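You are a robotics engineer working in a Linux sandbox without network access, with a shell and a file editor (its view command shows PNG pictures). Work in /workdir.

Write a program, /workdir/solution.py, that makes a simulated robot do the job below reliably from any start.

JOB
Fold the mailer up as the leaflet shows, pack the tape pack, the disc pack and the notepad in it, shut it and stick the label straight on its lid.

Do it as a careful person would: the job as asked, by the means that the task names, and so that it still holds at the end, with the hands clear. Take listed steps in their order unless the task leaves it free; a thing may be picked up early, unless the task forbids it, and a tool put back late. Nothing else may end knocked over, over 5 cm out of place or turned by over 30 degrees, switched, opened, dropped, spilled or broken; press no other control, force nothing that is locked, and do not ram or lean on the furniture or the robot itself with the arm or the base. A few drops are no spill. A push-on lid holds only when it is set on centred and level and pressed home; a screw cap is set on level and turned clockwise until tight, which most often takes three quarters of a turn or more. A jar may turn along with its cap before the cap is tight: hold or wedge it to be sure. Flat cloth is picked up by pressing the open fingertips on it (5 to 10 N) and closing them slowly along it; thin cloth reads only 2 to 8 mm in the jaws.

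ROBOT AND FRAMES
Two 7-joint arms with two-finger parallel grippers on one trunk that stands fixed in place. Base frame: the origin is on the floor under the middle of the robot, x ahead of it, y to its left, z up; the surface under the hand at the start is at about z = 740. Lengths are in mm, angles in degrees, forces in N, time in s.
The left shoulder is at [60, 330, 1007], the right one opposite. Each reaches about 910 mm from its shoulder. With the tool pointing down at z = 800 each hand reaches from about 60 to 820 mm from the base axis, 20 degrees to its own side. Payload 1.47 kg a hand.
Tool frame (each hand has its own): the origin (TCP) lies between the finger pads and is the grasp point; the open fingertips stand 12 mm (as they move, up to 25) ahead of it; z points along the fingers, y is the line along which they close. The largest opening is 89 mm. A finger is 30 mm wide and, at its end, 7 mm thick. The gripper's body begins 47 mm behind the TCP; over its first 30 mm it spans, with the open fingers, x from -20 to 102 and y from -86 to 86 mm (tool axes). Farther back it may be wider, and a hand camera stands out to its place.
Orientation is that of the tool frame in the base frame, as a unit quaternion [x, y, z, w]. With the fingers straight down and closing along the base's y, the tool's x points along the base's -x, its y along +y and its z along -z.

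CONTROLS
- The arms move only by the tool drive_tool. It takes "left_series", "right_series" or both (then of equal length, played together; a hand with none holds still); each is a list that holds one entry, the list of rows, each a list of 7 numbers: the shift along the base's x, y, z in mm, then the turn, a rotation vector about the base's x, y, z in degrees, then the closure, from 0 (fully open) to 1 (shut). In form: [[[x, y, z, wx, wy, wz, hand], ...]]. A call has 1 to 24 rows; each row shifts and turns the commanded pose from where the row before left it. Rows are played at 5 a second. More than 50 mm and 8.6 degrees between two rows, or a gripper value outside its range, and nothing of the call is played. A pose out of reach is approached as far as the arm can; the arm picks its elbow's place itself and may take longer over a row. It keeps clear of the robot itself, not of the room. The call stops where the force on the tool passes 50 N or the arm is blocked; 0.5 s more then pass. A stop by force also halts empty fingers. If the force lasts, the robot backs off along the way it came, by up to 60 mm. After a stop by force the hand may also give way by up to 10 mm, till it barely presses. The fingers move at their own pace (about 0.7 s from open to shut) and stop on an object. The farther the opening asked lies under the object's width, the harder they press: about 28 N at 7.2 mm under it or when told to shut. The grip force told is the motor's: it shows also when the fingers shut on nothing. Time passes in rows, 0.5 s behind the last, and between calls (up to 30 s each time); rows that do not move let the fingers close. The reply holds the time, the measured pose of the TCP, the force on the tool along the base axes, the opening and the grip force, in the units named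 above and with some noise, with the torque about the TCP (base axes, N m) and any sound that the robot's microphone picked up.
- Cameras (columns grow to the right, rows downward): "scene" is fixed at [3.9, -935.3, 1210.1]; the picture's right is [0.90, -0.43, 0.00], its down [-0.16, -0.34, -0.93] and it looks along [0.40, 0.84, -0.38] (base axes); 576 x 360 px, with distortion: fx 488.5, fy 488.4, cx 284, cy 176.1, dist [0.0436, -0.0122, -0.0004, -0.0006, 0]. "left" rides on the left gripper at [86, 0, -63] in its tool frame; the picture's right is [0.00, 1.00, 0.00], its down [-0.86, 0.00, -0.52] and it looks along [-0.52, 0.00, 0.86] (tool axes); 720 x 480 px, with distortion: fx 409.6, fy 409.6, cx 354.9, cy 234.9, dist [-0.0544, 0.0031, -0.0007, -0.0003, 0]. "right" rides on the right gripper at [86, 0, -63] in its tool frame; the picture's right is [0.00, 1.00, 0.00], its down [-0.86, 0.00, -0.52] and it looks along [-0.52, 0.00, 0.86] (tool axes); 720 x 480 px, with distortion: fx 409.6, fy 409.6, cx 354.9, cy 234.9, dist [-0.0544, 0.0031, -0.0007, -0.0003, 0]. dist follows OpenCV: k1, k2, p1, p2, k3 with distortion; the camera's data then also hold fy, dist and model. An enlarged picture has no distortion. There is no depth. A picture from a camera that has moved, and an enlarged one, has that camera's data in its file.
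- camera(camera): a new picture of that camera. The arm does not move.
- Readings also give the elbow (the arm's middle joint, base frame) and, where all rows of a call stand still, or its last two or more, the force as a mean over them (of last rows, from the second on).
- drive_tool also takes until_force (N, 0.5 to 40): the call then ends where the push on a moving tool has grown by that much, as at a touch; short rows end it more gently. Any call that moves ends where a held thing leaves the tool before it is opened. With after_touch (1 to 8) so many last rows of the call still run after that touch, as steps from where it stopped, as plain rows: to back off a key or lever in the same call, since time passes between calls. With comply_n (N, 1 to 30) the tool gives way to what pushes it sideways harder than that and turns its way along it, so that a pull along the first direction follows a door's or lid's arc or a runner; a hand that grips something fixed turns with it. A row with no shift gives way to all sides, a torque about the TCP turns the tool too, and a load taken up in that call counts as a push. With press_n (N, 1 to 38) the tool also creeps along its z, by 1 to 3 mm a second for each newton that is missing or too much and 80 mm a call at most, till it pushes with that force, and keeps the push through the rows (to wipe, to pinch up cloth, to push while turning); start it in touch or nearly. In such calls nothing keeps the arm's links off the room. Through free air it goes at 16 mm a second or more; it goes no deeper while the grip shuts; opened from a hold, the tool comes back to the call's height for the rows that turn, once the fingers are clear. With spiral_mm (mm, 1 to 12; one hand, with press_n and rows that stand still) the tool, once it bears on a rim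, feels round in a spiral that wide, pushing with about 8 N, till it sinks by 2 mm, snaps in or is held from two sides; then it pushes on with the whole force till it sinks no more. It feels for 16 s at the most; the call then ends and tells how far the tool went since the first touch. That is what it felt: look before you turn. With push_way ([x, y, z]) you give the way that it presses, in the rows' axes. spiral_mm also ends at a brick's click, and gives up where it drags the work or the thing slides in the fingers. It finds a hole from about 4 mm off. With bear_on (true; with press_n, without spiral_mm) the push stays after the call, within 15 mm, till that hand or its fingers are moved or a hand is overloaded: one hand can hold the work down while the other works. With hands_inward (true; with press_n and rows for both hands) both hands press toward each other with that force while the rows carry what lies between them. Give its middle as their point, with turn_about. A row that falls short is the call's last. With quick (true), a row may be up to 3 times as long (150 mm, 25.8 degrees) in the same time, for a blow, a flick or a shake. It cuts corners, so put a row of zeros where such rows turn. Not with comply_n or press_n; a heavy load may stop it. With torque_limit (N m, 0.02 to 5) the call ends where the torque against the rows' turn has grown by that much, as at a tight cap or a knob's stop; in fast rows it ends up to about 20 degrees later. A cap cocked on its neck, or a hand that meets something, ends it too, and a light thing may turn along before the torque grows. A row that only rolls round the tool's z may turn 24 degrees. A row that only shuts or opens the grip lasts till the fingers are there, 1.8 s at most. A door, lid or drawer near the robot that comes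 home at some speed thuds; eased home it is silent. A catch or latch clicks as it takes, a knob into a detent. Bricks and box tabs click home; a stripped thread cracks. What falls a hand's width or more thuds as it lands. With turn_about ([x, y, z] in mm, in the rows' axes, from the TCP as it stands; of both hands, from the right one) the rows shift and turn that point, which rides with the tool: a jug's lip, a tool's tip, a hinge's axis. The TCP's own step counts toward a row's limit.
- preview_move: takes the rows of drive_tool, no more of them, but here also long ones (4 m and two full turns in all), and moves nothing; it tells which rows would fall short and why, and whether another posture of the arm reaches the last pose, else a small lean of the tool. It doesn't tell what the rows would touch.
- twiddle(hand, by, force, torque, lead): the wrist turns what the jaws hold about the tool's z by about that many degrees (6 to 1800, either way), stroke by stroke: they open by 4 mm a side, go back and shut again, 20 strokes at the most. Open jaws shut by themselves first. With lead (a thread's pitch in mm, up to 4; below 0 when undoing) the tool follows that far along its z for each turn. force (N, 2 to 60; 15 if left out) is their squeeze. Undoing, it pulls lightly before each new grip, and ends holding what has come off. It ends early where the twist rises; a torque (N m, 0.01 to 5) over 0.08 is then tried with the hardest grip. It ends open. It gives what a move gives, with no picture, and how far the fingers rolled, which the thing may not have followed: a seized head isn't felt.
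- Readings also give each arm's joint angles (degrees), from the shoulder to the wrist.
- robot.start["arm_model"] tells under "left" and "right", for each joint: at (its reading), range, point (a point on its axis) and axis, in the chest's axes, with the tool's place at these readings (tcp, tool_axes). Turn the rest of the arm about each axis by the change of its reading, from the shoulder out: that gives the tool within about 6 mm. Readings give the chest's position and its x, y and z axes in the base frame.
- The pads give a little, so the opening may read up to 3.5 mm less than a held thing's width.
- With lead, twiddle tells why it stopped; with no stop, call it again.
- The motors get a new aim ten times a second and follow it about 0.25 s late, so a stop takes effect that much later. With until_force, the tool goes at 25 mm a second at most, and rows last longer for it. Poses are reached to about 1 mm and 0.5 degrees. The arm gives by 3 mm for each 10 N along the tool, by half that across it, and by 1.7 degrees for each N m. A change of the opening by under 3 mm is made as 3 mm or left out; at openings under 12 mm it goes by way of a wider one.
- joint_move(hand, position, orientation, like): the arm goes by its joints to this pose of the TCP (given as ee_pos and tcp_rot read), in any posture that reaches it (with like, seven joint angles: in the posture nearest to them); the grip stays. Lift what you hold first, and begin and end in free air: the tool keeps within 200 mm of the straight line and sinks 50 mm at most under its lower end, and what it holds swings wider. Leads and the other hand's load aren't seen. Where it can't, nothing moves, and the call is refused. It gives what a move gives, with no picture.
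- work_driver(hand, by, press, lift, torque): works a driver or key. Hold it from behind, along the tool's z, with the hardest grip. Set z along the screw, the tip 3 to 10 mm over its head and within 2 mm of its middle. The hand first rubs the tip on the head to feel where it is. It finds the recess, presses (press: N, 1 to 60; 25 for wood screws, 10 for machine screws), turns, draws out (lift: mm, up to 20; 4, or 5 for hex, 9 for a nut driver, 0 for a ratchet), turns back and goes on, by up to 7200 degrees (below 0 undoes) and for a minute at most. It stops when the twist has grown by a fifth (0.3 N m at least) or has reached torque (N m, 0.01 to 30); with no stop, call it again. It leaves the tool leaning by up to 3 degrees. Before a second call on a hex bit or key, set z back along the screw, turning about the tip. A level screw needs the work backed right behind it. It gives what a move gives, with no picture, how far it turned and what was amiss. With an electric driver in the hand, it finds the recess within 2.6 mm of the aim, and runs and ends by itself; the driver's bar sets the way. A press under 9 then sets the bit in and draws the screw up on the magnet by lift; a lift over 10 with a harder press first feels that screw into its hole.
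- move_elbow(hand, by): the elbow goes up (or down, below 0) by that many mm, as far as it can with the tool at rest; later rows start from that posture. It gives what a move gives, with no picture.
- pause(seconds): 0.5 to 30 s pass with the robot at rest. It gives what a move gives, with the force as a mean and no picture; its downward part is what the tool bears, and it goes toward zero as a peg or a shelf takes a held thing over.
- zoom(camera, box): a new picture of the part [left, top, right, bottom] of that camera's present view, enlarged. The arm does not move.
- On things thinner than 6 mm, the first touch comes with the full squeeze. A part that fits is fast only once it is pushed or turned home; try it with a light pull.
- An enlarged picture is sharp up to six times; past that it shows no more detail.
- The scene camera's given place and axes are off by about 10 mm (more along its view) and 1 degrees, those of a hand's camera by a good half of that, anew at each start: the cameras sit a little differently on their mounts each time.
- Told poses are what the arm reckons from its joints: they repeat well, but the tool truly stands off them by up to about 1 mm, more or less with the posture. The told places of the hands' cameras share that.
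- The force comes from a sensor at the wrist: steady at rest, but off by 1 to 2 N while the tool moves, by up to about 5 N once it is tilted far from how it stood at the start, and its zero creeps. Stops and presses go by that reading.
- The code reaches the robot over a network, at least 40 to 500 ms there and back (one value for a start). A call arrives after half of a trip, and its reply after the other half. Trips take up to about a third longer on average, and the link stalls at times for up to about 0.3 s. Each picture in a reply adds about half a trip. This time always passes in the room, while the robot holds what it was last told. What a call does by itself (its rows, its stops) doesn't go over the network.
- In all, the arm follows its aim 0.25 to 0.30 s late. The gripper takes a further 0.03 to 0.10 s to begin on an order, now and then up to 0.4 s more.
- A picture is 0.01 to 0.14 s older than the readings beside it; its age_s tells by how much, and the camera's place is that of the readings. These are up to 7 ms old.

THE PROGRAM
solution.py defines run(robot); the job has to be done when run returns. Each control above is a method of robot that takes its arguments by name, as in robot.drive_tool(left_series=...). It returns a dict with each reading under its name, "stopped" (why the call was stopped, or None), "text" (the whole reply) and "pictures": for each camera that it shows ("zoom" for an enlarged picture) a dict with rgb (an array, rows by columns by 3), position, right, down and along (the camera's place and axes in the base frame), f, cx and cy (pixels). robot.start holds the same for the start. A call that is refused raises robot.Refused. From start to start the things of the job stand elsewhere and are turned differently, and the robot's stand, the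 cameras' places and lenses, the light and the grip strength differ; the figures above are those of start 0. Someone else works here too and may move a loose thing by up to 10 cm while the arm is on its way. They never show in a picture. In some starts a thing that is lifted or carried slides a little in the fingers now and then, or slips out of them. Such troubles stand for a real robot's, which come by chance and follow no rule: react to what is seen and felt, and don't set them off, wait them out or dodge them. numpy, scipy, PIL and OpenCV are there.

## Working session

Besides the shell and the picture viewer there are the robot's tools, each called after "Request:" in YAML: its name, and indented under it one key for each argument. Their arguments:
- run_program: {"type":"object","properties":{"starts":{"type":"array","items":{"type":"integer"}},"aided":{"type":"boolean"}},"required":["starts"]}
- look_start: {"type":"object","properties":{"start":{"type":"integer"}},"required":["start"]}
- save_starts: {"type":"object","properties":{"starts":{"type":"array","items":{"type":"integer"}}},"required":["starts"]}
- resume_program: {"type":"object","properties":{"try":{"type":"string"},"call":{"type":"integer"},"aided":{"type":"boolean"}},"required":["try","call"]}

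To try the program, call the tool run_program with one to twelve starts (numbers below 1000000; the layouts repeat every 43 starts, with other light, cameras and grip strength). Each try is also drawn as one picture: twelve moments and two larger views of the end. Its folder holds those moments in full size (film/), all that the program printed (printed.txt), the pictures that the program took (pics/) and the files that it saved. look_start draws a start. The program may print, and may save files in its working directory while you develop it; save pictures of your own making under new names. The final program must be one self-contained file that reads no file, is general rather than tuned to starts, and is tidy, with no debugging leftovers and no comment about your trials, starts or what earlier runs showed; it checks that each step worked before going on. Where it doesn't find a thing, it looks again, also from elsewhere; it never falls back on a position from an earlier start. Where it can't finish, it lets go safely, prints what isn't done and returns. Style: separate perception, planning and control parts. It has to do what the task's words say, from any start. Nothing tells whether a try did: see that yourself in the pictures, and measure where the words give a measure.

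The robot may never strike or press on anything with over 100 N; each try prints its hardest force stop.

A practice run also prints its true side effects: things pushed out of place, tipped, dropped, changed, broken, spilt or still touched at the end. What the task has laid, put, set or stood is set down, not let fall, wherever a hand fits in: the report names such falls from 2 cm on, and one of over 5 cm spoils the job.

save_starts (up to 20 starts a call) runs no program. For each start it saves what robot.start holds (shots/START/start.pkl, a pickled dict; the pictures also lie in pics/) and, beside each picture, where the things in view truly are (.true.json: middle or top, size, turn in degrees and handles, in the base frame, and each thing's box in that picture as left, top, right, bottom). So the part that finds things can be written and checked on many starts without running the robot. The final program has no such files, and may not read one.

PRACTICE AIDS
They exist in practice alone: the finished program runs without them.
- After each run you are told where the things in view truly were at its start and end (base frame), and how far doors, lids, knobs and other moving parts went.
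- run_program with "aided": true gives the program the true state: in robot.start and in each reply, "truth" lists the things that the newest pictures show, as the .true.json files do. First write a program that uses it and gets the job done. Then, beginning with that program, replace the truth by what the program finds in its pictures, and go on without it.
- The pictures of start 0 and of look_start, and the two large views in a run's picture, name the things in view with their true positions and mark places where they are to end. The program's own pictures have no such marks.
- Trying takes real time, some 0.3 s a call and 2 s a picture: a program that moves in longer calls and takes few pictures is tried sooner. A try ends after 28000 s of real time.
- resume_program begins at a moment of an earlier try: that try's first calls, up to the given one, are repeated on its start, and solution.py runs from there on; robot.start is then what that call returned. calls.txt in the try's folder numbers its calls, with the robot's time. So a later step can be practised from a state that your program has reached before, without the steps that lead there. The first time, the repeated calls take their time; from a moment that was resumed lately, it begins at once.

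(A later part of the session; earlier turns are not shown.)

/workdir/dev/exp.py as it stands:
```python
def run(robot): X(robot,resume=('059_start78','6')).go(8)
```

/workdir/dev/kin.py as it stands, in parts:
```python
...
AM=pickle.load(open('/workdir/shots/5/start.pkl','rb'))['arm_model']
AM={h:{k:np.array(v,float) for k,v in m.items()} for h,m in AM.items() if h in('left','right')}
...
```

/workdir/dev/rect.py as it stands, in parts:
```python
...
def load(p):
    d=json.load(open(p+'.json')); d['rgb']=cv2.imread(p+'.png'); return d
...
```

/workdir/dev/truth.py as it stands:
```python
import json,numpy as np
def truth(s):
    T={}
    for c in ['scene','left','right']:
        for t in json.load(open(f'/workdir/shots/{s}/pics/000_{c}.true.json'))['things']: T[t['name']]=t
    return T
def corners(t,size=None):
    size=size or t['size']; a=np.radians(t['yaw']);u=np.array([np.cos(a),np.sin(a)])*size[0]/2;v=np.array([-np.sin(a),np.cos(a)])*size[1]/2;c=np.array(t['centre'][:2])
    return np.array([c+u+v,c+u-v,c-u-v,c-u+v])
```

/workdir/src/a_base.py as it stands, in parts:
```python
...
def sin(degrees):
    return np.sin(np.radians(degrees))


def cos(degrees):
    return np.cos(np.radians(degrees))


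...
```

```bash
cd /workdir; cat src/c_sight.py
```

```text
# ---------------------------------------------------------------- perception

class View:
    """A hand camera's picture without distortion.

    mount corrects the told place of the camera: a shift in mm and a turn in degrees, in the camera's axes.
    """

    def __init__(self, picture, hand, mount, opening):
        self.hand, self.mount = hand, mount
        self.lens = np.array([[picture["f"], 0, picture["cx"]], [0, picture["fy"], picture["cy"]], [0, 0, 1]])
        self.told = np.array(picture["position"]), np.array([picture[axis] for axis in ("right", "down", "along")])
        self.rgb = cv2.undistort(picture["rgb"], self.lens, np.array(picture["dist"])).astype(np.float32)
        self.blurred = {}
        self.clear = np.ones(self.rgb.shape[:2], np.uint8)
        for side in SIDE.values():
            finger = [(x, side * y, z) for x in (-19, 19)
                      for y, z in ((opening / 2 - 2, reach(opening) + 3), (opening / 2 + 12, reach(opening) + 3),
                                   (opening / 2 - 2, -25), (opening / 2 + 24, -25))]
            seen = (np.array(finger) - CAMERA_PLACE) @ CAMERA_AXES.T @ self.lens.T
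            cv2.fillConvexPoly(self.clear, cv2.convexHull((seen[:, :2] / seen[:, 2:]).astype(np.int32)), 0)

    def camera(self, mount=None):
        """The camera's position and its axes as rows."""
        mount = self.mount if mount is None else mount
        position, axes = self.told
        return position + mount[:3] @ axes, cv2.Rodrigues(np.radians(mount[3:]))[0] @ axes

    def pixels(self, points, mount=None):
        position, axes = self.camera(mount)
        seen = (points - position) @ axes.T @ self.lens.T
        return seen[..., :2] / np.maximum(seen[..., 2:], 5)

    def points(self, pixels, height):
        """Where the lines of sight through pixels meet a level plane."""
        position, axes = self.camera()
        rays = np.c_[pixels, np.ones(len(pixels))] @ np.linalg.inv(self.lens).T @ axes
        return position + rays * ((height - position[2]) / np.minimum(rays[:, 2:], -0.05))

    def sample(self, image, pixels):
        pixels = pixels.astype(np.float32)
        return cv2.remap(image, pixels[..., 0], pixels[..., 1], cv2.INTER_LINEAR)

    def plan(self, frame, half, pitch):
        """The level plane round a frame's origin as a picture, and which of it is seen.

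        It reaches half pixels of pitch mm to each side, with x along the columns and y along the rows.
        """
        position, axes = self.camera()
        plane = np.c_[frame.way(pitch, 0, 0), frame.way(0, pitch, 0), frame.point(-half * pitch, -half * pitch, 0) - position]
        blur = round(0.4 * pitch * self.lens[0, 0] / np.linalg.norm(frame.origin - position), 1)
        if blur not in self.blurred:
            self.blurred[blur] = cv2.GaussianBlur(self.rgb, (0, 0), blur) if blur > 0.3 else self.rgb
        rgb, seen = (cv2.warpPerspective(image, self.lens @ axes @ plane, (2 * half + 1,) * 2,
                                         flags=cv2.INTER_LINEAR | cv2.WARP_INVERSE_MAP)
                     for image in (self.blurred[blur], self.clear))
        steps_x, steps_y = np.meshgrid(*[np.arange(2 * half + 1)] * 2, sparse=True)
        depth = axes[2] @ plane
        return rgb, (seen > 0) & (depth[0] * steps_x + depth[1] * steps_y + depth[2] > 0)


def tints(rgb):
    """Red against green, green against blue, and brightness. The first two change little with the light."""
    red, green, blue = np.moveaxis(rgb + 4, -1, 0)
    return np.log(red / green), np.log(green / blue), rgb.max(-1)


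def is_card(rgb):
    red, _, bright = tints(rgb)
    return (red > 0.6) & (bright > 30)


def is_table(rgb):
    """Which pixels look like the wood that fills most of a picture."""
    red, yellow, bright = tints(rgb)
    wood = (red > 0.05) & (red < 0.4) & (yellow > 0.15) & (bright > 90)
    if not wood.any():
        return wood
    paler = np.where(bright > 250, 0.13, 0.08)
    return (red < 0.6) & (yellow > np.median(yellow[wood]) - paler) & (bright > 0.72 * np.median(bright[wood]))


def largest_patch(mask):
    count, labels, stats, _ = cv2.connectedComponentsWithStats(mask.astype(np.uint8))
    return labels == 1 + np.argmax(stats[1:, cv2.CC_STAT_AREA]) if count > 1 else mask


def rim(outline, pitch=6):
    """Points along an outline, each with its neighbour 1 mm on."""
    corners = np.array(outline, float)
    points = []
    for start, end in zip(corners, np.roll(corners, -1, 0)):
        length = np.linalg.norm(end - start)
        for along in np.arange(min(pitch, length) / 2, length - 1, pitch):
            points.append([start + (end - start) * (along + ahead) / length for ahead in (0, 1)])
    return np.array(points)


def both_faces(flat):
    """Flat points on the card's underside and on its upper side, along a new first axis."""
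    flat = np.asarray(flat, float)
    return np.stack([np.concatenate([flat, np.full(flat.shape[:-1] + (1,), z)], -1) for z in (0, CARD)])


CORNERS = {name: both_faces(panel[3]) for name, panel in PANELS.items()}
RIMS = {name: both_faces(rim(panel[3])) for name, panel in PANELS.items()}


class Mailer:
    """The mailer's frame and fold angles, and how much of its outline the pictures bore out."""

    def __init__(self, frame, folds, agreement=0.0):
        self.frame, self.folds, self.agreement = frame, dict(folds), agreement

    def changed(self, change, free):
        """The mailer shifted by x and y, turned, and with the free folds bent further."""
        frame = Frame(self.frame.origin + (*change[:2], 0), self.frame.heading + change[2])
        return Mailer(frame, {**self.folds, **{name: self.folds.get(name, 0) + by for name, by in zip(free, change[3:])}})

    def placed(self, parts):
        """Points of each panel, given flat, in the base frame."""
        turn, placed = about_z(self.frame.heading).as_matrix(), placements(self.folds)
        return [points @ (turn @ placed[name][0]).T + turn @ placed[name][1] + self.frame.origin
                for name, points in parts.items()]

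    def silhouette(self, view, mount=None, scale=1.0):
        drawn = np.zeros((int(view.rgb.shape[0] * scale), int(view.rgb.shape[1] * scale)), np.uint8)
        for faces in self.placed(CORNERS):
            for face in view.pixels(faces, mount):
                cv2.fillPoly(drawn, [np.clip(((face + 0.5) * scale - 0.5) * 8, -1e5, 1e5).astype(np.int32)], 1, shift=3)
        return drawn


def match_silhouette(views, guess, free=(), headings=(0,)):
    """The mailer near a guess whose silhouette best covers the red in the pictures."""
    scale = 0.25
    shrunk = [[cv2.resize(mask.astype(np.float32), None, fx=scale, fy=scale, interpolation=cv2.INTER_AREA)
               for mask in (is_card(view.rgb) & (view.clear > 0), view.clear & (view.rgb.max(-1) > 55))]
              for view in views]

    def cover(change):
        mailer = guess.changed(change, free)
        return sum(((2 * red - known) * mailer.silhouette(view, scale=scale)).sum()
                   for view, (red, known) in zip(views, shrunk))

    def climb(change, strides):
        best = cover(change)
        for stride in strides:
            for _ in range(8):
                before = best
                for step in np.diag([1, 1, 0.4] + [0.8] * len(free)) * stride:
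                    for trial in (change + step, change - step):
                        if (score := cover(trial)) > best:
                            best, change = score, trial
                if best == before:
                    break
        return best, change

    starts = [climb(vec(0, 0, heading, *[0] * len(free)), (32, 16)) for heading in headings]
    return guess.changed(climb(max(starts, key=lambda start: start[0])[1], (8, 4, 2))[1], free)


def outline_edges(view, mailer, mount, span):
    """Look across the mailer's outline for the edge of the red, up to span pixels either way.

    Returns the rim points that could be judged (face and index), their outward normals in the picture,
    and how far along these the edge lies from the picture's origin (NaN where there is none).
    """
    pixels = view.pixels(np.concatenate(mailer.placed(RIMS), 1), mount)
    along = pixels[1, :, 1] - pixels[1, :, 0]
    length = np.linalg.norm(along, axis=1, keepdims=True)
    index = np.tile(np.flatnonzero(length > 0.35), 2)
    normal = (along[:, ::-1] * (1, -1) / np.maximum(length, 1e-6))[index]
    normal[len(index) // 2:] *= -1
    face = np.argmax((pixels[:, index, 0] * normal).sum(-1), 0)
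    place = pixels[face, index, 0]

    def across(image, offsets):
        return view.sample(image, place[:, None] + normal[:, None] * np.array(offsets)[:, None])

    drawn = mailer.silhouette(view, mount).astype(np.float32)
    keep = (across(drawn, (2.5, 4, 6)).max(1) < 0.3) & (across(drawn, (-2.5, -4)).min(1) > 0.7)
    keep &= (across(view.clear, (-6, 0, 6)).min(1) > 0) & (across(view.rgb, (-4, 4)).max(-1).min(1) > 55)
    if not keep.any():
        return face[keep], index[keep], normal[keep], np.zeros(0)
    face, index, normal, place = face[keep], index[keep], normal[keep], place[keep]
    offsets = np.arange(-span - 3, span + 4)
    profile = np.clip(tints(across(view.rgb, offsets))[0], 0.3, 0.85)
    drop = profile[:, :-6] - profile[:, 6:]
    nearest = np.argmax(drop * (1 - 0.4 * abs(offsets[3:-3]) / span), 1)
    window = np.take_along_axis(profile, nearest[:, None] + np.arange(7), 1)
    falls = np.maximum(window[:, :-1] - window[:, 1:], 0)
    offset = nearest - span + falls @ np.arange(-2.5, 3) / np.maximum(falls.sum(1), 1e-6)
    return face, index, normal, np.where(drop.max(1) > 0.3, (place * normal).sum(1) + offset, np.nan)


def fit_outline(views, guess, free=(), calibrate=()):
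    """Refine a guess of the mailer on the edges in the pictures, and with it the mounts of the named cameras.

    Returns the mailer and the mounts.
    """
    count = 3 + len(free)
    spread = vec(30, 30, 10, *[15] * len(free), *[5, 5, 5, 0.6, 0.6, 0.6] * len(calibrate))
    values = np.zeros(len(spread))

    def unpack(values):
        mounts = {view.hand: view.mount for view in views}
        mounts.update({hand: values[count + 6 * k:count + 6 * k + 6] for k, hand in enumerate(calibrate)})
        return guess.changed(values[:count], free), mounts

    def misses(values):
        mailer, mounts = unpack(values)
        points = np.concatenate(mailer.placed(RIMS), 1)[:, :, 0]
        return np.concatenate([(view.pixels(points[face, index], mounts[view.hand]) * normal).sum(1) - edge
                               for view, (face, index, normal, edge) in zip(views, edges)])

    for span in (18, 12, 8, 5, 4, 4):
        mailer, mounts = unpack(values)
        edges = [outline_edges(view, mailer, mounts[view.hand], span) for view in views]
        miss = misses(values)
        found = np.isfinite(miss)
        if found.sum() < 12:
            return guess.changed(np.zeros(count), free), mounts
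        slopes = np.stack([(misses(values + step) - miss)[found] / step.sum() for step in np.diag(spread / 100)], 1)
        change = np.zeros(len(values))
        for _ in range(6):
            weight = 0.2 / (1 + ((miss[found] + slopes @ change) / (span / 5)) ** 2)
            change = -np.linalg.solve((slopes.T * weight) @ slopes + np.diag(spread ** -2),
                                      (slopes.T * weight) @ miss[found] + values / spread ** 2)
        values = values + change
    mailer, mounts = unpack(values)
    mailer.agreement = float(np.mean(np.nan_to_num(abs(misses(values)), nan=99) < 2.5))
    return mailer, mounts


def find_blank(views):
    """The flat mailer, wherever it lies in the pictures, or None."""
    patches = [largest_patch(is_card(view.rgb)) for view in views]
    view, patch = max(zip(views, patches), key=lambda pair: pair[1].sum())
    if patch.sum() < 5000:
        return None
    middle = view.points(np.argwhere(patch)[::20, ::-1], TABLE).mean(0)
    guess = match_silhouette(views, Mailer(Frame(middle, 0), {}), headings=range(-180, 180, 30))
    blank = fit_outline(views, guess)[0]
    return blank if blank.agreement > 0.3 else None


AGAINST_GLARE = vec((1, -1, 0), (0.5, 0.5, -1), (0.25, 0.25, 0.25))


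def sketch(thing, pitch):
    """A thing's top as its print would look in a plan."""
    fine = 4 / pitch
    half = (np.array(thing.size[:2]) / 2 / pitch - 0.5).astype(int)
    x, y = np.meshgrid(*[(np.arange(8 * count + 4) - 4 * count - 1.5) / fine for count in half])
    drawn = np.full(x.shape + (3,), thing.ground, np.float32)
    for shade, *shape in thing.marks:
        if len(shape) == 3:
            drawn[np.hypot(x - shape[0], y - shape[1]) < shape[2]] = shade
        else:
            drawn[(x > shape[0]) & (x < shape[1]) & (y > shape[2]) & (y < shape[3])] = shade
    return cv2.GaussianBlur(cv2.resize(drawn, tuple(map(int, 2 * half + 1)), interpolation=cv2.INTER_AREA), (0, 0), 0.6)


def match_print(view, frame, drawn, leeway, pitch):
    """Slide a sketch round a frame's origin. Returns its best likeness, from 0 to 1, and its frame there."""
    slide, rows, columns = int(leeway / pitch), drawn.shape[0] // 2, drawn.shape[1] // 2
    half = slide + max(rows, columns)
    rgb, seen = view.plan(frame, half, pitch)
    part = np.s_[half - slide - rows:half + slide + rows + 1, half - slide - columns:half + slide + columns + 1]
    likeness = cv2.matchTemplate(cv2.transform(rgb[part], AGAINST_GLARE), cv2.transform(drawn, AGAINST_GLARE),
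                                 cv2.TM_CCOEFF_NORMED)
    inner = np.s_[half - slide:half + slide + 1, half - slide:half + slide + 1]
    box = drawn.shape[1::-1]
    spread = cv2.blur(rgb[..., 1] ** 2, box) - cv2.blur(rgb[..., 1], box) ** 2
    likeness *= ((cv2.blur(seen.astype(np.float32), box) > 0.85) & (spread > 150))[inner]
    y, x = np.unravel_index(likeness.argmax(), likeness.shape)
    return float(likeness.max()), Frame(frame.point((x - slide) * pitch, (y - slide) * pitch, 0), frame.heading)


def match_edges(view, frame, size, leeway, pitch):
    """Slide a rectangle round a frame's origin. Returns how well edges bear it out, from 0 to 1, and its frame."""
    half_x, half_y = (int(round(length / 2 / pitch)) for length in size[:2])
    slide = int(leeway / pitch)
    half = max(half_x, half_y) + slide + 3
    rgb, seen = view.plan(frame, half, pitch)
    logs = cv2.GaussianBlur(np.log(rgb + 10), (0, 0), 1)
    seen = cv2.erode(seen.astype(np.uint8), np.ones((5, 5))).astype(np.float32)
    score = 1
    for across, side, places in (((1, 0), (1, 2 * half_y + 1), ((half_x, 0), (-half_x, 0))),
                                 ((0, 1), (2 * half_x + 1, 1), ((0, half_y), (0, -half_y)))):
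        edges = np.tanh(abs(cv2.Sobel(logs, cv2.CV_32F, *across)).sum(-1) / (4 * pitch))
        strength = np.maximum(cv2.blur(edges * seen, side), 0) / np.maximum(cv2.blur(seen, side), 0.7)
        for x, y in places:
            score = score * strength[half + y - slide:half + y + slide + 1, half + x - slide:half + x + slide + 1] ** 0.25
    y, x = np.unravel_index(score.argmax(), score.shape)
    return float(score.max()), Frame(frame.point((x - slide) * pitch, (y - slide) * pitch, 0), frame.heading)


def best(matches):
    return max(matches, key=lambda match: match[0])


def turns(frame, widest, step):
    return [Frame(frame.origin, frame.heading + turn) for turn in steps(-widest, widest, step)]


def confirm_thing(view, thing, frame):
    """Settle the frame of a thing's top on its edges. Returns how sure the find is, from 0 to 1, and that frame."""
    frame = best(match_edges(view, turned, thing.size, 4, 1) for turned in turns(frame, 6, 1.5))[1]
    edges, frame = best(match_edges(view, turned, thing.size, 1.5, 0.5) for turned in turns(frame, 1.5, 0.5))
    return match_print(view, frame, sketch(thing, 1.5), 1.5, 1.5)[0] * min(edges / 0.45, 1), frame


def find_thing(view, thing, near, radius):
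    """Look for a thing whose top lies as high as the point near and within radius of it.

    Returns how sure the find is, from 0 to 1, and the frame of its top, with x the way that its print reads.
    """
    rough, fine = sketch(thing, 3), sketch(thing, 1.5)
    matches = [match_print(view, frame, rough, radius, 3) for frame in turns(Frame(near, 0), 175, 10)]
    finds, tried = [], []
    for _, frame in sorted(matches, key=lambda match: -match[0]):
        if len(tried) < 6 and all(np.linalg.norm(frame.point(30, 0, 0) - other) > 15 for other in tried):
            tried.append(frame.point(30, 0, 0))
            turned = best(match_print(view, turned, fine, 8, 1.5) for turned in turns(frame, 16, 2))[1]
            finds += [confirm_thing(view, thing, guess) for guess in (frame, turned)]
    return best(finds)


def taken_places(views, frame, half, pitch):
    """A plan of the table, true where the pictures show something other than its bare top or the mailer."""
    seen = bare = 0
    for view in views:
        rgb, shown = view.plan(frame, half, pitch)
        seen, bare = seen + shown, bare + (shown & (is_table(rgb) | is_card(rgb)))
    closed = cv2.morphologyEx((bare < 0.35 * seen).astype(np.uint8), cv2.MORPH_CLOSE, np.ones((3, 3)))
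    return cv2.morphologyEx(closed, cv2.MORPH_OPEN, np.ones((5, 5))) > 0
```

```bash
cd /workdir; echo "def run(robot): X(robot).go()" > dev/exp.py; export OMP_NUM_THREADS=1 OPENBLAS_NUM_THREADS=1; time python3 dev/fake.py; python3 - <<'E'
import pickle
for n,p,bad,rows in pickle.load(open('/workdir/v/fake.pkl','rb')): print(n,p,rows)
E
```

```text
approach R elbow 1 30:19
approach R j3 1 36:42
approach R j4 1 36:11
approach* R j4 1 36:12
carry R j4 1 2:0
fetch R j3 3 36:23 30:6 22:2
fetch R j4 9 38:9 36:9 31:9 16:8 35:6 0:5 29:3
fold_ear L j4 1 21:0
lay R j3 4 22:41 3:40 36:29 30:29
lay R j4 31 39:3 35:1 36:1 40:1 30:1 4:1 32:1
lift_front_wal L lim2 1 4:6
lift_front_wal L lim4 1 4:6
lift_front_wal L lim7 2 29:6 3:6
lift_front_wal L miss 4 4:490 3:21 22:7 29:2
lift_front_wal R j4 4 29:4 13:4 2:4 37:2
lift_front_wal R miss 2 13:53 29:20
overfold_back_ L j4 8 40:7 9:3 39:2 12:2 16:1 36:1 11:0
overfold_back_ L lim5 1 16:4
peel R elbow 1 30:13
peel R j3 1 36:41
peel R j4 2 36:8 31:0
pick L j4 3 0:2 2:0 9:0
pry_front_wall R j4 4 29:4 13:4 2:4 37:2
raise_side L j3 4 10:36 15:32 13:32 8:30
raise_side L lim7 3 40:6 32:1 12:0
raise_side* L j3 4 10:22 15:19 13:19 8:17
raise_side* L sink 4 10:129 13:123 15:123 8:120
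raise_side* L sweep 1 10:131
scoop_front_wa R j4 4 13:4 29:3 2:3 37:1
scoop_front_wa R miss 1 13:8
take_stock* L j3 1 4:13
take_stock* L sink 1 4:133
take_stock* L sweep 1 4:147
take_wall* L sink 1 16:26
withdraw R j3 3 22:47 3:46 30:38
withdraw* R j3 3 22:30 3:28 30:21
withdraw* R sink 3 30:43 22:39 3:33
0 430,-100,0 450,-70,0 450,-110,0 470,-70,0 1595
1 430,-130,0 510,-120,-8 420,-115,4 470,-85,0 1606
2 390,-145,0 520,-145,0 500,-175,0 470,-115,0 1615
3 430,-125,0 450,-125,0 450,-165,0 470,-85,0 1595
4 430,-100,0 450,-45,4 450,-95,0 470,-70,0 1641
5 430,-100,0 450,-75,0 450,-110,0 470,-70,0 1591
6 430,-100,0 450,-70,0 470,-110,0 470,-70,0 1591
7 430,-100,0 520,-55,0 450,-100,0 470,-70,0 1597
8 430,-185,0 450,-185,0 450,-220,0 470,-145,0 1585
9 400,-70,0 450,-50,0 450,-70,0 470,-70,0 1596
10 430,-165,0 450,-165,0 450,-205,0 470,-125,0 1590
11 410,-75,0 450,-55,0 450,-100,0 470,-70,0 1589
12 410,-55,0 450,-25,0 450,-55,0 470,-70,0 1598
13 400,-175,0 460,-175,0 450,-215,0 470,-135,0 1610
14 430,-115,0 520,-110,0 510,-150,0 470,-70,0 1607
15 430,-175,0 450,-175,0 450,-215,0 470,-130,0 1598
16 410,-100,8 520,-95,-8 490,-145,0 490,-55,0 1599
17 430,-75,0 520,-55,0 430,-90,4 470,-70,0 1611
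18 430,-65,0 430,-15,4 450,-60,0 470,-70,0 1604
19 430,-100,0 440,-20,4 450,-60,0 470,-70,0 1600
20 430,-120,0 460,-110,4 430,-140,4 470,-85,0 1609
21 430,-35,0 450,-15,0 420,-35,4 470,-65,0 1591
22 430,-60,0 480,-25,4 420,-65,0 470,-70,0 1606
23 430,-55,0 450,-30,0 510,-65,-8 470,-70,0 1593
24 430,-85,0 520,-65,0 500,-95,0 470,-70,0 1596
25 430,-50,0 520,-40,0 510,-75,0 470,-70,0 1591
26 400,-100,0 450,-70,0 450,-110,0 470,-70,0 1598
27 430,-65,0 450,-40,0 450,-65,0 470,-70,0 1595
28 430,-70,0 520,-65,0 510,-105,4 470,-70,0 1594
29 400,-120,0 480,-115,0 470,-155,0 470,-80,0 1604
30 430,-110,0 450,-110,0 450,-150,0 470,-70,0 1589
31 430,-65,0 470,-45,0 460,-85,0 470,-70,0 1592
32 430,-30,0 490,-15,0 470,-65,0 1605
33 430,-100,0 450,-70,0 450,-105,0 470,-70,0 1601
34 430,-65,0 450,-45,0 460,-75,0 470,-70,0 1580
35 430,-35,0 520,-50,4 500,-100,0 470,-40,0 1599
36 430,-10,0 520,10,-8 510,-25,4 470,-40,0 1599
37 420,-130,0 520,-125,0 500,-165,0 470,-85,0 1596
38 430,-100,0 450,-75,0 450,-115,0 470,-70,0 1589
39 420,-20,0 450,20,0 450,-90,0 460,-40,0 1586
40 390,-30,0 450,-20,4 420,-50,-8 470,-40,0 1607
41 430,-65,0 510,-55,0 500,-90,4 470,-70,0 1592
42 430,-120,0 450,-120,0 490,-155,0 470,-80,0 1588
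real	0m54.103s
user	1m44.111s
sys	0m0.646s
```

```bash
cd /workdir; export OMP_NUM_THREADS=1 OPENBLAS_NUM_THREADS=1; for n in 4 3 29; do python3 dev/fake.py $n t | head -32 | grep -v "^take_stock.* R"; echo; done; python3 - <<'E'
import sys; sys.path.insert(0,'dev')
import truth as TR, kin
for n in range(43):
    T=TR.truth(n); m=T['mailer']; print(n,[round(x) for x in m['centre'][:2]],round(m['yaw']+90),'lab',[round(x) for x in T['label']['centre'][:2]],round(T['label']['yaw']+90),end=' | ')
print(kin.AM['left']['range'])
E
```

```text
take_stock* l [ 449.  200. 1182.] [ 10. -34.  10. 124.  -5.  61.  21.] [ -62.  342. 1278.]
take_stock* r [ 449. -200. 1182.] [ 10. -34.  10. 124.  -5.  61.  21.] [ -62. -342. 1278.]
take_stock* l [ 449.  200. 1182.] [ 10. -34.  10. 124.  -5.  61.  21.] [ -62.  342. 1278.]
take_stock* r [ 449. -200. 1182.] [ 10. -34.  10. 124.  -5.  61.  21.] [ -62. -342. 1278.]
take_stock* r [ 450. -420. 1062.] [-25. -16.  10. 117.   3.  78. -15.] [  37. -310. 1303.]
take_stock* l [ 567.  -54. 1082.] [ 35.  14.  10.  91. -29.  56.  56.] [ 153.  255. 1280.]
take_stock* l [ 608.  -13. 1061.] [ 15.  23.  10.  79.  27.  67. -74.] [ 216.  278. 1255.]
take_stock l [ 608.  -13. 1042.] [ 15.  23.  10.  82.  27.  64. -75.] [ 216.  278. 1255.]
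take_stock l [ 608.  -13. 1061.] [ 15.  23.  10.  79.  27.  67. -74.] [ 215.  278. 1255.]
take_stock* l [ 499.   25. 1062.] [  26.   11.   10.   88.   -2.   81. -124.] [ 153.  274. 1284.]
take_stock l [ 499.   25. 1047.] [  26.   11.   10.   90.   -2.   79. -124.] [ 153.  275. 1284.]
take_stock l [ 499.   25. 1062.] [  26.   11.   10.   88.   -2.   81. -124.] [ 153.  274. 1284.]
take_stock* l [ 450.  420. 1062.] [ -25.  -16.   10.  117.    3.   78. -150.] [  37.  310. 1303.]
take_stock* r [ 567.  -54. 1082.] [ 24.  -0.  10. 109. -23.  47.  46.] [ 103. -301. 1300.]
take_stock* r [ 608.  -95. 1061.] [  4.  16.  10.  87.  29.  71. -85.] [ 192. -312. 1273.]
take_stock r [ 608.  -95. 1042.] [  4.  17.  10.  90.  30.  68. -86.] [ 192. -311. 1273.]
take_stock r [ 608.  -95. 1061.] [  4.  16.  10.  87.  29.  71. -85.] [ 191. -312. 1273.]
take_stock* r [ 499. -133. 1062.] [  14.    0.   10.  101.   -0.   79. -136.] [ 110. -308. 1300.]
take_stock r [ 499. -134. 1047.] [  14.    0.   10.  103.   -0.   76. -136.] [ 109. -308. 1300.]
lift_front_wal r [ 499. -134. 1062.] [  14.    0.   10.  101.   -0.   79. -136.] [ 109. -308. 1300.]
lift_front_wal* r [ 420.  -12. 1074.] [ 34.  -2.  10. 102.  -5.  77. -24.] [  89. -299. 1302.]
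lift_front_wal r [420. -12. 923.] [ 34.   3.  10. 122.  -7.  53. -21.] [ 111. -285. 1297.]
lift_front_wal* l [ 525.  -17. 1071.] [ 20.  40.  10.  47.  23. 109.  57.] [ 272.  244. 1198.]
lift_front_wal l [583. -63. 828.] [24. 65.  9. 42. 20. 90. 49.] [ 320.  208. 1083.]
lift_front_wal l [583. -63. 828.] [24. 65.  9. 42. 20. 90. 49.] [ 320.  208. 1083.]
lift_front_wal r [420. -12. 923.] [ 34.   3.  10. 122.  -7.  53. -21.] [ 111. -285. 1297.]
lift_front_wal l [583. -63. 818.] [24. 66.  9. 43. 20. 88. 49.] [ 321.  207. 1081.]
lift_front_wal r [420. -12. 813.] [ 34.  14.   9. 128. -13.  36. -16.] [ 156. -254. 1278.]
lift_front_wal l [583. -63. 778.] [24. 68.  8. 44. 20. 85. 47.] [ 324.  205. 1066.]
lift_front_wal r [420. -12. 773.] [ 35.  20.   7. 128. -16.  30. -13.] [ 176. -240. 1266.]
lift_front_wal r [420. -12. 761.] [ 36.  21.   7. 128. -17.  29. -13.] [ 183. -235. 1261.]
lift_front_wal l [583. -63. 758.] [24. 70.  8. 43. 20. 83. 46.] [ 325.  204. 1056.]

take_stock* l [ 449.  200. 1182.] [ 10. -34.  10. 124.  -5.  61.  21.] [ -62.  342. 1278.]
take_stock* r [ 449. -200. 1182.] [ 10. -34.  10. 124.  -5.  61.  21.] [ -62. -342. 1278.]
take_stock* l [ 449.  200. 1182.] [ 10. -34.  10. 124.  -5.  61.  21.] [ -62.  342. 1278.]
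take_stock* r [ 449. -200. 1182.] [ 10. -34.  10. 124.  -5.  61.  21.] [ -62. -342. 1278.]
take_stock* r [ 450. -420. 1062.] [-25. -16.  10. 117.   3.  78. -15.] [  37. -310. 1303.]
take_stock* l [ 409. -129. 1082.] [ 53.   7.  10.  98. -32.  64.  74.] [ 104.  257. 1292.]
take_stock* l [ 450.  -88. 1061.] [ 30.   3.  10. 107.  29.  53. -65.] [ 112.  290. 1297.]
take_stock l [ 450.  -88. 1042.] [ 30.   3.  10. 109.  30.  50. -66.] [ 115.  288. 1297.]
take_stock l [ 450.  -88. 1061.] [ 30.   3.  10. 107.  29.  53. -65.] [ 112.  290. 1297.]
take_stock* l [ 340.  -50. 1062.] [  43.   -2.   10.  103.    0.   79. -107.] [  86.  293. 1301.]
take_stock l [ 340.  -50. 1047.] [  43.   -2.   10.  105.    0.   76. -107.] [  86.  293. 1301.]
take_stock l [ 340.  -50. 1062.] [  43.   -2.   10.  103.    0.   79. -107.] [  86.  293. 1301.]
take_stock* l [ 450.  420. 1062.] [ -25.  -16.   10.  117.    3.   78. -150.] [  37.  310. 1303.]
take_stock* r [ 409. -129. 1082.] [ 26. -35.  10. 140. -15.  50.  43.] [ -58. -377. 1276.]
take_stock* r [ 450. -170. 1061.] [ -5. -17.  10. 124.  36.  74. -96.] [  25. -318. 1302.]
take_stock r [ 450. -170. 1042.] [ -5. -17.  10. 126.  36.  71. -97.] [  27. -318. 1303.]
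take_stock r [ 449. -170. 1061.] [ -5. -17.  10. 124.  36.  74. -96.] [  25. -318. 1302.]
take_stock* r [ 340. -208. 1062.] [  10.  -35.   10.  132.    6.   83. -143.] [ -64. -342. 1277.]
take_stock r [ 340. -208. 1047.] [  10.  -35.   10.  134.    6.   80. -143.] [ -65. -342. 1277.]
lift_front_wal r [ 340. -208. 1062.] [  10.  -35.   10.  132.    6.   83. -143.] [ -64. -342. 1277.]
lift_front_wal* r [ 298. -249. 1074.] [   1.  -51.   10.  140.   10.   85. -113.] [-137. -324. 1230.]
lift_front_wal r [ 298. -249.  923.] [   3.  -52.   14.  165.   15.   61. -114.] [-139. -328. 1228.]
lift_front_wal* l [ 443. -156. 1071.] [ 35.  17.  10.  86.  26.  66. 110.] [ 165.  246. 1273.]
lift_front_wal l [ 443. -156.  828.] [ 34.  31.  13. 105.  35.  36.  92.] [ 215.  210. 1231.]
lift_front_wal l [ 443. -156.  828.] [ 34.  31.  13. 105.  35.  36.  92.] [ 215.  210. 1231.]
lift_front_wal r [ 298. -249.  923.] [   3.  -52.   14.  165.   15.   61. -114.] [-139. -328. 1228.]
lift_front_wal l [ 443. -156.  818.] [ 34.  32.  13. 105.  35.  35.  92.] [ 219.  207. 1227.]
lift_front_wal r [ 298. -249.  813.] [   6.  -33.   18.  176.   21.   32. -116.] [ -61. -325. 1279.]
lift_front_wal l [ 443. -155.  778.] [ 34.  37.  14. 104.  37.  31.  88.] [ 234.  198. 1209.]
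lift_front_wal r [ 298. -249.  773.] [   7.  -20.   19.  177.   24.   17. -117.] [   7. -319. 1300.]
lift_front_wal r [ 298. -249.  761.] [   8.  -15.   18.  177.   25.   12. -118.] [  31. -317. 1303.]
lift_front_wal l [ 443. -156.  758.] [ 34.  40.  15. 104.  38.  29.  87.] [ 242.  193. 1199.]

take_stock* l [ 449.  200. 1182.] [ 10. -34.  10. 124.  -5.  61.  21.] [ -62.  342. 1278.]
take_stock* r [ 449. -200. 1182.] [ 10. -34.  10. 124.  -5.  61.  21.] [ -62. -342. 1278.]
take_stock* l [ 449.  200. 1182.] [ 10. -34.  10. 124.  -5.  61.  21.] [ -62.  342. 1278.]
take_stock* r [ 449. -200. 1182.] [ 10. -34.  10. 124.  -5.  61.  21.] [ -62. -342. 1278.]
take_stock* r [ 450. -420. 1062.] [-25. -16.  10. 117.   3.  78. -15.] [  37. -310. 1303.]
take_stock* l [ 369. -120. 1082.] [ 56.   2.  10. 104. -32.  65.  77.] [  86.  275. 1298.]
take_stock* l [ 410.  -79. 1061.] [ 31.  -4.  10. 115.  31.  52. -64.] [  81.  307. 1303.]
take_stock l [ 410.  -79. 1042.] [ 32.  -4.  10. 117.  32.  49. -66.] [  83.  305. 1303.]
take_stock l [ 410.  -79. 1061.] [ 31.  -4.  10. 115.  31.  52. -64.] [  80.  307. 1303.]
take_stock* l [ 301.  -40. 1062.] [  46.   -7.   10.  109.    1.   78. -104.] [  63.  314. 1304.]
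take_stock l [ 301.  -40. 1047.] [  46.   -7.   10.  112.    1.   76. -104.] [  63.  314. 1304.]
take_stock l [ 301.  -40. 1062.] [  46.   -7.   10.  109.    1.   78. -104.] [  63.  314. 1304.]
take_stock* l [ 450.  420. 1062.] [ -25.  -16.   10.  117.    3.   78. -150.] [  37.  310. 1303.]
take_stock* r [ 369. -120. 1082.] [ 32. -40.  10. 142. -17.  55.  48.] [ -71. -402. 1264.]
take_stock* r [ 410. -161. 1061.] [ -3. -25.  10. 130.  37.  74. -95.] [ -14. -317. 1295.]
take_stock r [ 410. -161. 1042.] [ -3. -24.  10. 133.  37.  71. -96.] [ -13. -317. 1295.]
take_stock r [ 410. -161. 1061.] [ -3. -25.  10. 130.  37.  74. -95.] [ -15. -317. 1295.]
take_stock* r [ 301. -199. 1062.] [  14.  -41.   10.  136.    7.   85. -139.] [ -92. -358. 1261.]
take_stock r [ 301. -199. 1047.] [  14.  -42.   10.  138.    7.   83. -139.] [ -94. -359. 1260.]
lift_front_wal r [ 301. -199. 1062.] [  14.  -41.   10.  136.    7.   85. -139.] [ -92. -358. 1261.]
lift_front_wal* r [ 263. -245. 1074.] [   3.  -58.   10.  143.   11.   90. -113.] [-162. -331. 1205.]
lift_front_wal r [ 263. -245.  923.] [   6.  -62.   15.  169.   16.   68. -114.] [-177. -340. 1187.]
lift_front_wal* l [ 405. -147. 1071.] [ 36.   9.  10.  96.  27.  62. 113.] [ 133.  265. 1288.]
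lift_front_wal l [ 405. -147.  828.] [ 36.  26.  14. 114.  40.  31.  92.] [ 192.  218. 1249.]
lift_front_wal l [ 405. -147.  828.] [ 36.  26.  14. 114.  40.  31.  92.] [ 192.  218. 1249.]
lift_front_wal r [ 263. -245.  923.] [   6.  -62.   15.  169.   16.   68. -114.] [-177. -340. 1187.]
lift_front_wal l [ 405. -147.  818.] [ 36.  27.  14. 114.  40.  30.  91.] [ 197.  215. 1245.]
lift_front_wal r [ 267. -242.  817.] [  10.  -46.   21.  181.   25.   39. -115.] [-116. -343. 1247.]
lift_front_wal l [ 405. -147.  778.] [ 35.  32.  15. 113.  43.  25.  87.] [ 214.  203. 1228.]
lift_front_wal r [ 275. -235.  783.] [  12.  -29.   23.  181.   32.   21. -119.] [ -43. -330. 1286.]
lift_front_wal r [ 272. -238.  767.] [  11.  -23.   26.  181.   37.   16. -122.] [ -14. -321. 1295.]
lift_front_wal l [ 405. -147.  758.] [ 35.  35.  16. 113.  44.  23.  85.] [ 224.  198. 1218.]

0 [384, -91] -33 lab [271, -452] -25 | 1 [487, -132] -12 lab [397, -486] 18 | 2 [331, -155] -10 lab [366, -468] -17 | 3 [389, -164] 30 lab [345, -534] 17 | 4 [543, -29] -21 lab [501, -437] 20 | 5 [486, -121] -3 lab [393, -451] -26 | 6 [386, -85] -13 lab [377, -443] -12 | 7 [559, -56] 8 lab [534, -423] -19 | 8 [474, -205] -10 lab [425, -569] -12 | 9 [345, -67] -9 lab [335, -440] 26 | 10 [461, -155] -4 lab [443, -549] 4 | 11 [356, -39] -26 lab [258, -399] -8 | 12 [359, -32] 20 lab [441, -392] -16 | 13 [348, -174] 5 lab [347, -544] -37 | 14 [440, -104] -44 lab [404, -469] -30 | 15 [517, -209] 22 lab [453, -561] -23 | 16 [349, -86] 24 lab [263, -345] -15 | 17 [518, -71] -30 lab [473, -413] 7 | 18 [511, -35] -13 lab [512, -397] 16 | 19 [509, -59] -21 lab [539, -392] 6 | 20 [407, -138] 28 lab [434, -459] 7 | 21 [462, -11] 28 lab [381, -377] 4 | 22 [567, -62] -32 lab [479, -413] 29 | 23 [470, -27] 29 lab [383, -402] 9 |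 24 [395, -53] 10 lab [408, -418] 0 | 25 [398, -43] -17 lab [369, -386] -12 | 26 [346, -105] -10 lab [356, -460] 3 | 27 [374, -43] 7 lab [342, -416] 13 | 28 [394, -74] -29 lab [345, -400] -20 | 29 [351, -157] 32 lab [306, -452] -25 | 30 [459, -111] 8 lab [359, -534] 26 | 31 [484, -40] 2 lab [353, -404] -33 | 32 [436, -67] 24 lab [331, -408] 32 | 33 [424, -73] -38 lab [368, -459] -24 | 34 [400, -21] 11 lab [294, -399] -3 | 35 [449, -31] 36 lab [312, -352] -15 | 36 [461, 4] -7 lab [422, -345] -32 | 37 [367, -143] 7 lab [309, -459] -10 | 38 [388, -76] 32 lab [279, -464] -35 | 39 [363, 7] 2 lab [263, -344] 16 | 40 [375, -20] -5 lab [446, -373] 22 | 41 [407, -55] 2 lab [370, -405] -12 | 42 [408, -129] -12 lab [420, -492] -6 | [[-175.  175.]
 [-116.  118.]
 [-175.  175.]
 [  -3.  181.]
 [-175.  175.]
 [ -95.  178.]
 [-175.  175.]]Traceback (most recent call last):
  File "/workdir/dev/fake.py", line 87, in <module>
    res=[run1(ns[0],True)] if 't' in sys.argv else Pool(2).map(run1,ns,1); S={}
         ~~~~^^^^^^^^^^^^
  File "/workdir/dev/fake.py", line 79, in run1
    step(); p='%.0f,%.0f,%.0f'%(*e.mailer.frame.origin[:2],e.mailer.frame.heading)
    ~~~~^^
  File "<string>", line 86, in pack
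  File "<string>", line 72, in pack_thing
  File "<string>", line 43, in pick
  File "<string>", line 155, in touch
  File "<string>", line 82, in drive
  File "<string>", line 25, in call
  File "/workdir/dev/fake.py", line 35, in drive_tool
    if s.trace: print(who,h[0],s.cmd[h][0],s.q[h],kin.fk(h,s.q[h])[3][3])
                ~~~~~^^^^^^^^^^^^^^^^^^^^^^^^^^^^^^^^^^^^^^^^^^^^^^^^^^^^
BrokenPipeError: [Errno 32] Broken pipe
Traceback (most recent call last):
  File "/workdir/dev/fake.py", line 87, in <module>
    res=[run1(ns[0],True)] if 't' in sys.argv else Pool(2).map(run1,ns,1); S={}
         ~~~~^^^^^^^^^^^^
  File "/workdir/dev/fake.py", line 79, in run1
    step(); p='%.0f,%.0f,%.0f'%(*e.mailer.frame.origin[:2],e.mailer.frame.heading)
    ~~~~^^
  File "<string>", line 86, in pack
  File "<string>", line 72, in pack_thing
  File "<string>", line 35, in pick
  File "/workdir/dev/fake.py", line 53, in view
    if pose: s.arms.travel(hand,pose)
             ~~~~~~~~~~~~~^^^^^^^^^^^
  File "<string>", line 130, in travel
  File "<string>", line 98, in move
  File "<string>", line 102, in move_both
  File "<string>", line 82, in drive
  File "<string>", line 25, in call
  File "/workdir/dev/fake.py", line 35, in drive_tool
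    if s.trace: print(who,h[0],s.cmd[h][0],s.q[h],kin.fk(h,s.q[h])[3][3])
                ~~~~~^^^^^^^^^^^^^^^^^^^^^^^^^^^^^^^^^^^^^^^^^^^^^^^^^^^^
BrokenPipeError: [Errno 32] Broken pipe
Traceback (most recent call last):
  File "/workdir/dev/fake.py", line 87, in <module>
    res=[run1(ns[0],True)] if 't' in sys.argv else Pool(2).map(run1,ns,1); S={}
         ~~~~^^^^^^^^^^^^
  File "/workdir/dev/fake.py", line 79, in run1
    step(); p='%.0f,%.0f,%.0f'%(*e.mailer.frame.origin[:2],e.mailer.frame.heading)
    ~~~~^^
  File "<string>", line 86, in pack
  File "<string>", line 72, in pack_thing
  File "<string>", line 35, in pick
  File "/workdir/dev/fake.py", line 53, in view
    if pose: s.arms.travel(hand,pose)
             ~~~~~~~~~~~~~^^^^^^^^^^^
  File "<string>", line 130, in travel
  File "<string>", line 98, in move
  File "<string>", line 102, in move_both
  File "<string>", line 82, in drive
  File "<string>", line 25, in call
  File "/workdir/dev/fake.py", line 35, in drive_tool
    if s.trace: print(who,h[0],s.cmd[h][0],s.q[h],kin.fk(h,s.q[h])[3][3])
                ~~~~~^^^^^^^^^^^^^^^^^^^^^^^^^^^^^^^^^^^^^^^^^^^^^^^^^^^^
BrokenPipeError: [Errno 32] Broken pipe
```

```bash
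cd /workdir; export OMP_NUM_THREADS=1 OPENBLAS_NUM_THREADS=1; for n in 4 3 ; do python3 dev/fake.py $n t > v/tr.txt; grep -E "^lift_front_wal\*? l" v/tr.txt | tail -5; echo; done; python3 dev/fake.py 8 t > v/tr.txt; grep -E "^(fold_ear|raise_side|roll_side|lock_side)\*? l" v/tr.txt | sed -n '8,24p'; python3 - <<'E'
import sys; sys.path.insert(0,'dev')
import truth as TR, numpy as np
o=[]
for n in range(43):
    m=TR.truth(n)['mailer']; h=np.radians(m['yaw']+90); c,s=np.cos(h),np.sin(h)
    p=np.array(m['centre'][:2])+np.array([c*-118+s*28,s*-118-c*28]); o.append((round(np.hypot(p[0]-60,p[1]+330)),n))
print(sorted(o)[:12])
E
```

```text
lift_front_wal l [583. -63. 758.] [24. 70.  8. 43. 20. 83. 46.] [ 325.  204. 1056.]
lift_front_wal l [594. -67. 797.] [25. 78. 10. 23. 18. 95. 51.] [ 327.  198. 1015.]
lift_front_wal l [389.  98. 696.] [ 14. 118.  15.  -3.  34. 146.  59.] [284. 259. 825.]
lift_front_wal l [505.  93. 849.] [ 12.  95.  13.  -3.  32. 141.  61.] [339. 261. 931.]
lift_front_wal* l [ 450.  420. 1075.] [-25. -16.  10. 115.   3.  80.   9.] [  38.  310. 1303.]

lift_front_wal l [ 443. -156.  758.] [ 34.  40.  15. 104.  38.  29.  87.] [ 242.  193. 1199.]
lift_front_wal l [ 453. -150.  797.] [ 33.  35.  13. 104.  36.  34.  89.] [ 230.  204. 1216.]
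lift_front_wal l [334.   3. 871.] [ 37.  -9.   7. 155. -69.   5. 175.] [  59.  323. 1305.]
lift_front_wal l [ 334.    3. 1071.] [ 60. -33.  -5. 142. -22.  41. 143.] [   6.  433. 1281.]
lift_front_wal* l [ 450.  420. 1075.] [-25. -16.  10. 115.   3.  80.  30.] [  38.  310. 1303.]

fold_ear l [ 426. -137.  782.] [ 14.  36.  35. 119. -18.  11. 102.] [ 254.  251. 1218.]
fold_ear l [434. -92. 782.] [  6.  33.  38. 126. -18.   8.  98.] [ 251.  278. 1230.]
fold_ear l [426. -49. 873.] [-24.  20.  66. 133.  -6.  19.  88.] [ 188.  333. 1276.]
raise_side l [ 426.  -49. 1072.] [-67.  17. 115. 115.  -3.  51.  92.] [ 129.  372. 1293.]
raise_side* l [ 420.   76. 1067.] [  5. -20.  10. 131.  52.  66. -97.] [   7.  325. 1300.]
raise_side l [420.  76. 891.] [   8.   -4.   12.  143.   68.   47. -122.] [  89.  315. 1303.]
raise_side l [420.  36. 771.] [  12.   19.   16.  137.   88.   34. -144.] [ 197.  286. 1268.]
raise_side l [442. -85. 883.] [  21.   14.   21.  125.   71.   30. -111.] [ 165.  270. 1279.]
roll_side l [ 446. -140.  837.] [  45.   33.    9.   95.  -10.   51. -122.] [ 199.  183. 1225.]
roll_side l [ 442. -127.  784.] [  49.   33.    3.  105.  -19.   36. -113.] [ 191.  173. 1223.]
lock_side l [ 442. -123.  784.] [  49.   33.    3.  106.  -19.   35. -113.] [ 190.  175. 1225.]
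lock_side l [ 442. -120.  783.] [  49.   33.    3.  106.  -19.   35. -113.] [ 190.  176. 1226.]
lock_side l [ 442. -120.  784.] [  49.   32.    3.  106.  -19.   35. -113.] [ 190.  176. 1226.]
lock_side l [ 442. -120.  784.] [  49.   32.    3.  106.  -19.   35. -113.] [ 190.  176. 1226.]
lock_side l [ 442. -120.  808.] [  49.   30.    4.  106.  -19.   38. -114.] [ 184.  184. 1235.]
lock_side l [ 442. -120.  784.] [  49.   32.    3.  106.  -19.   35. -113.] [ 190.  176. 1226.]
raise_side l [482.  47. 783.] [  24.   19.    9.  134.   -8.   13. -140.] [ 187.  265. 1268.]
[(209, 13), (223, 29), (225, 2), (242, 37), (255, 3), (257, 16), (273, 26), (279, 20), (295, 38), (301, 42), (302, 9), (304, 12)]
```

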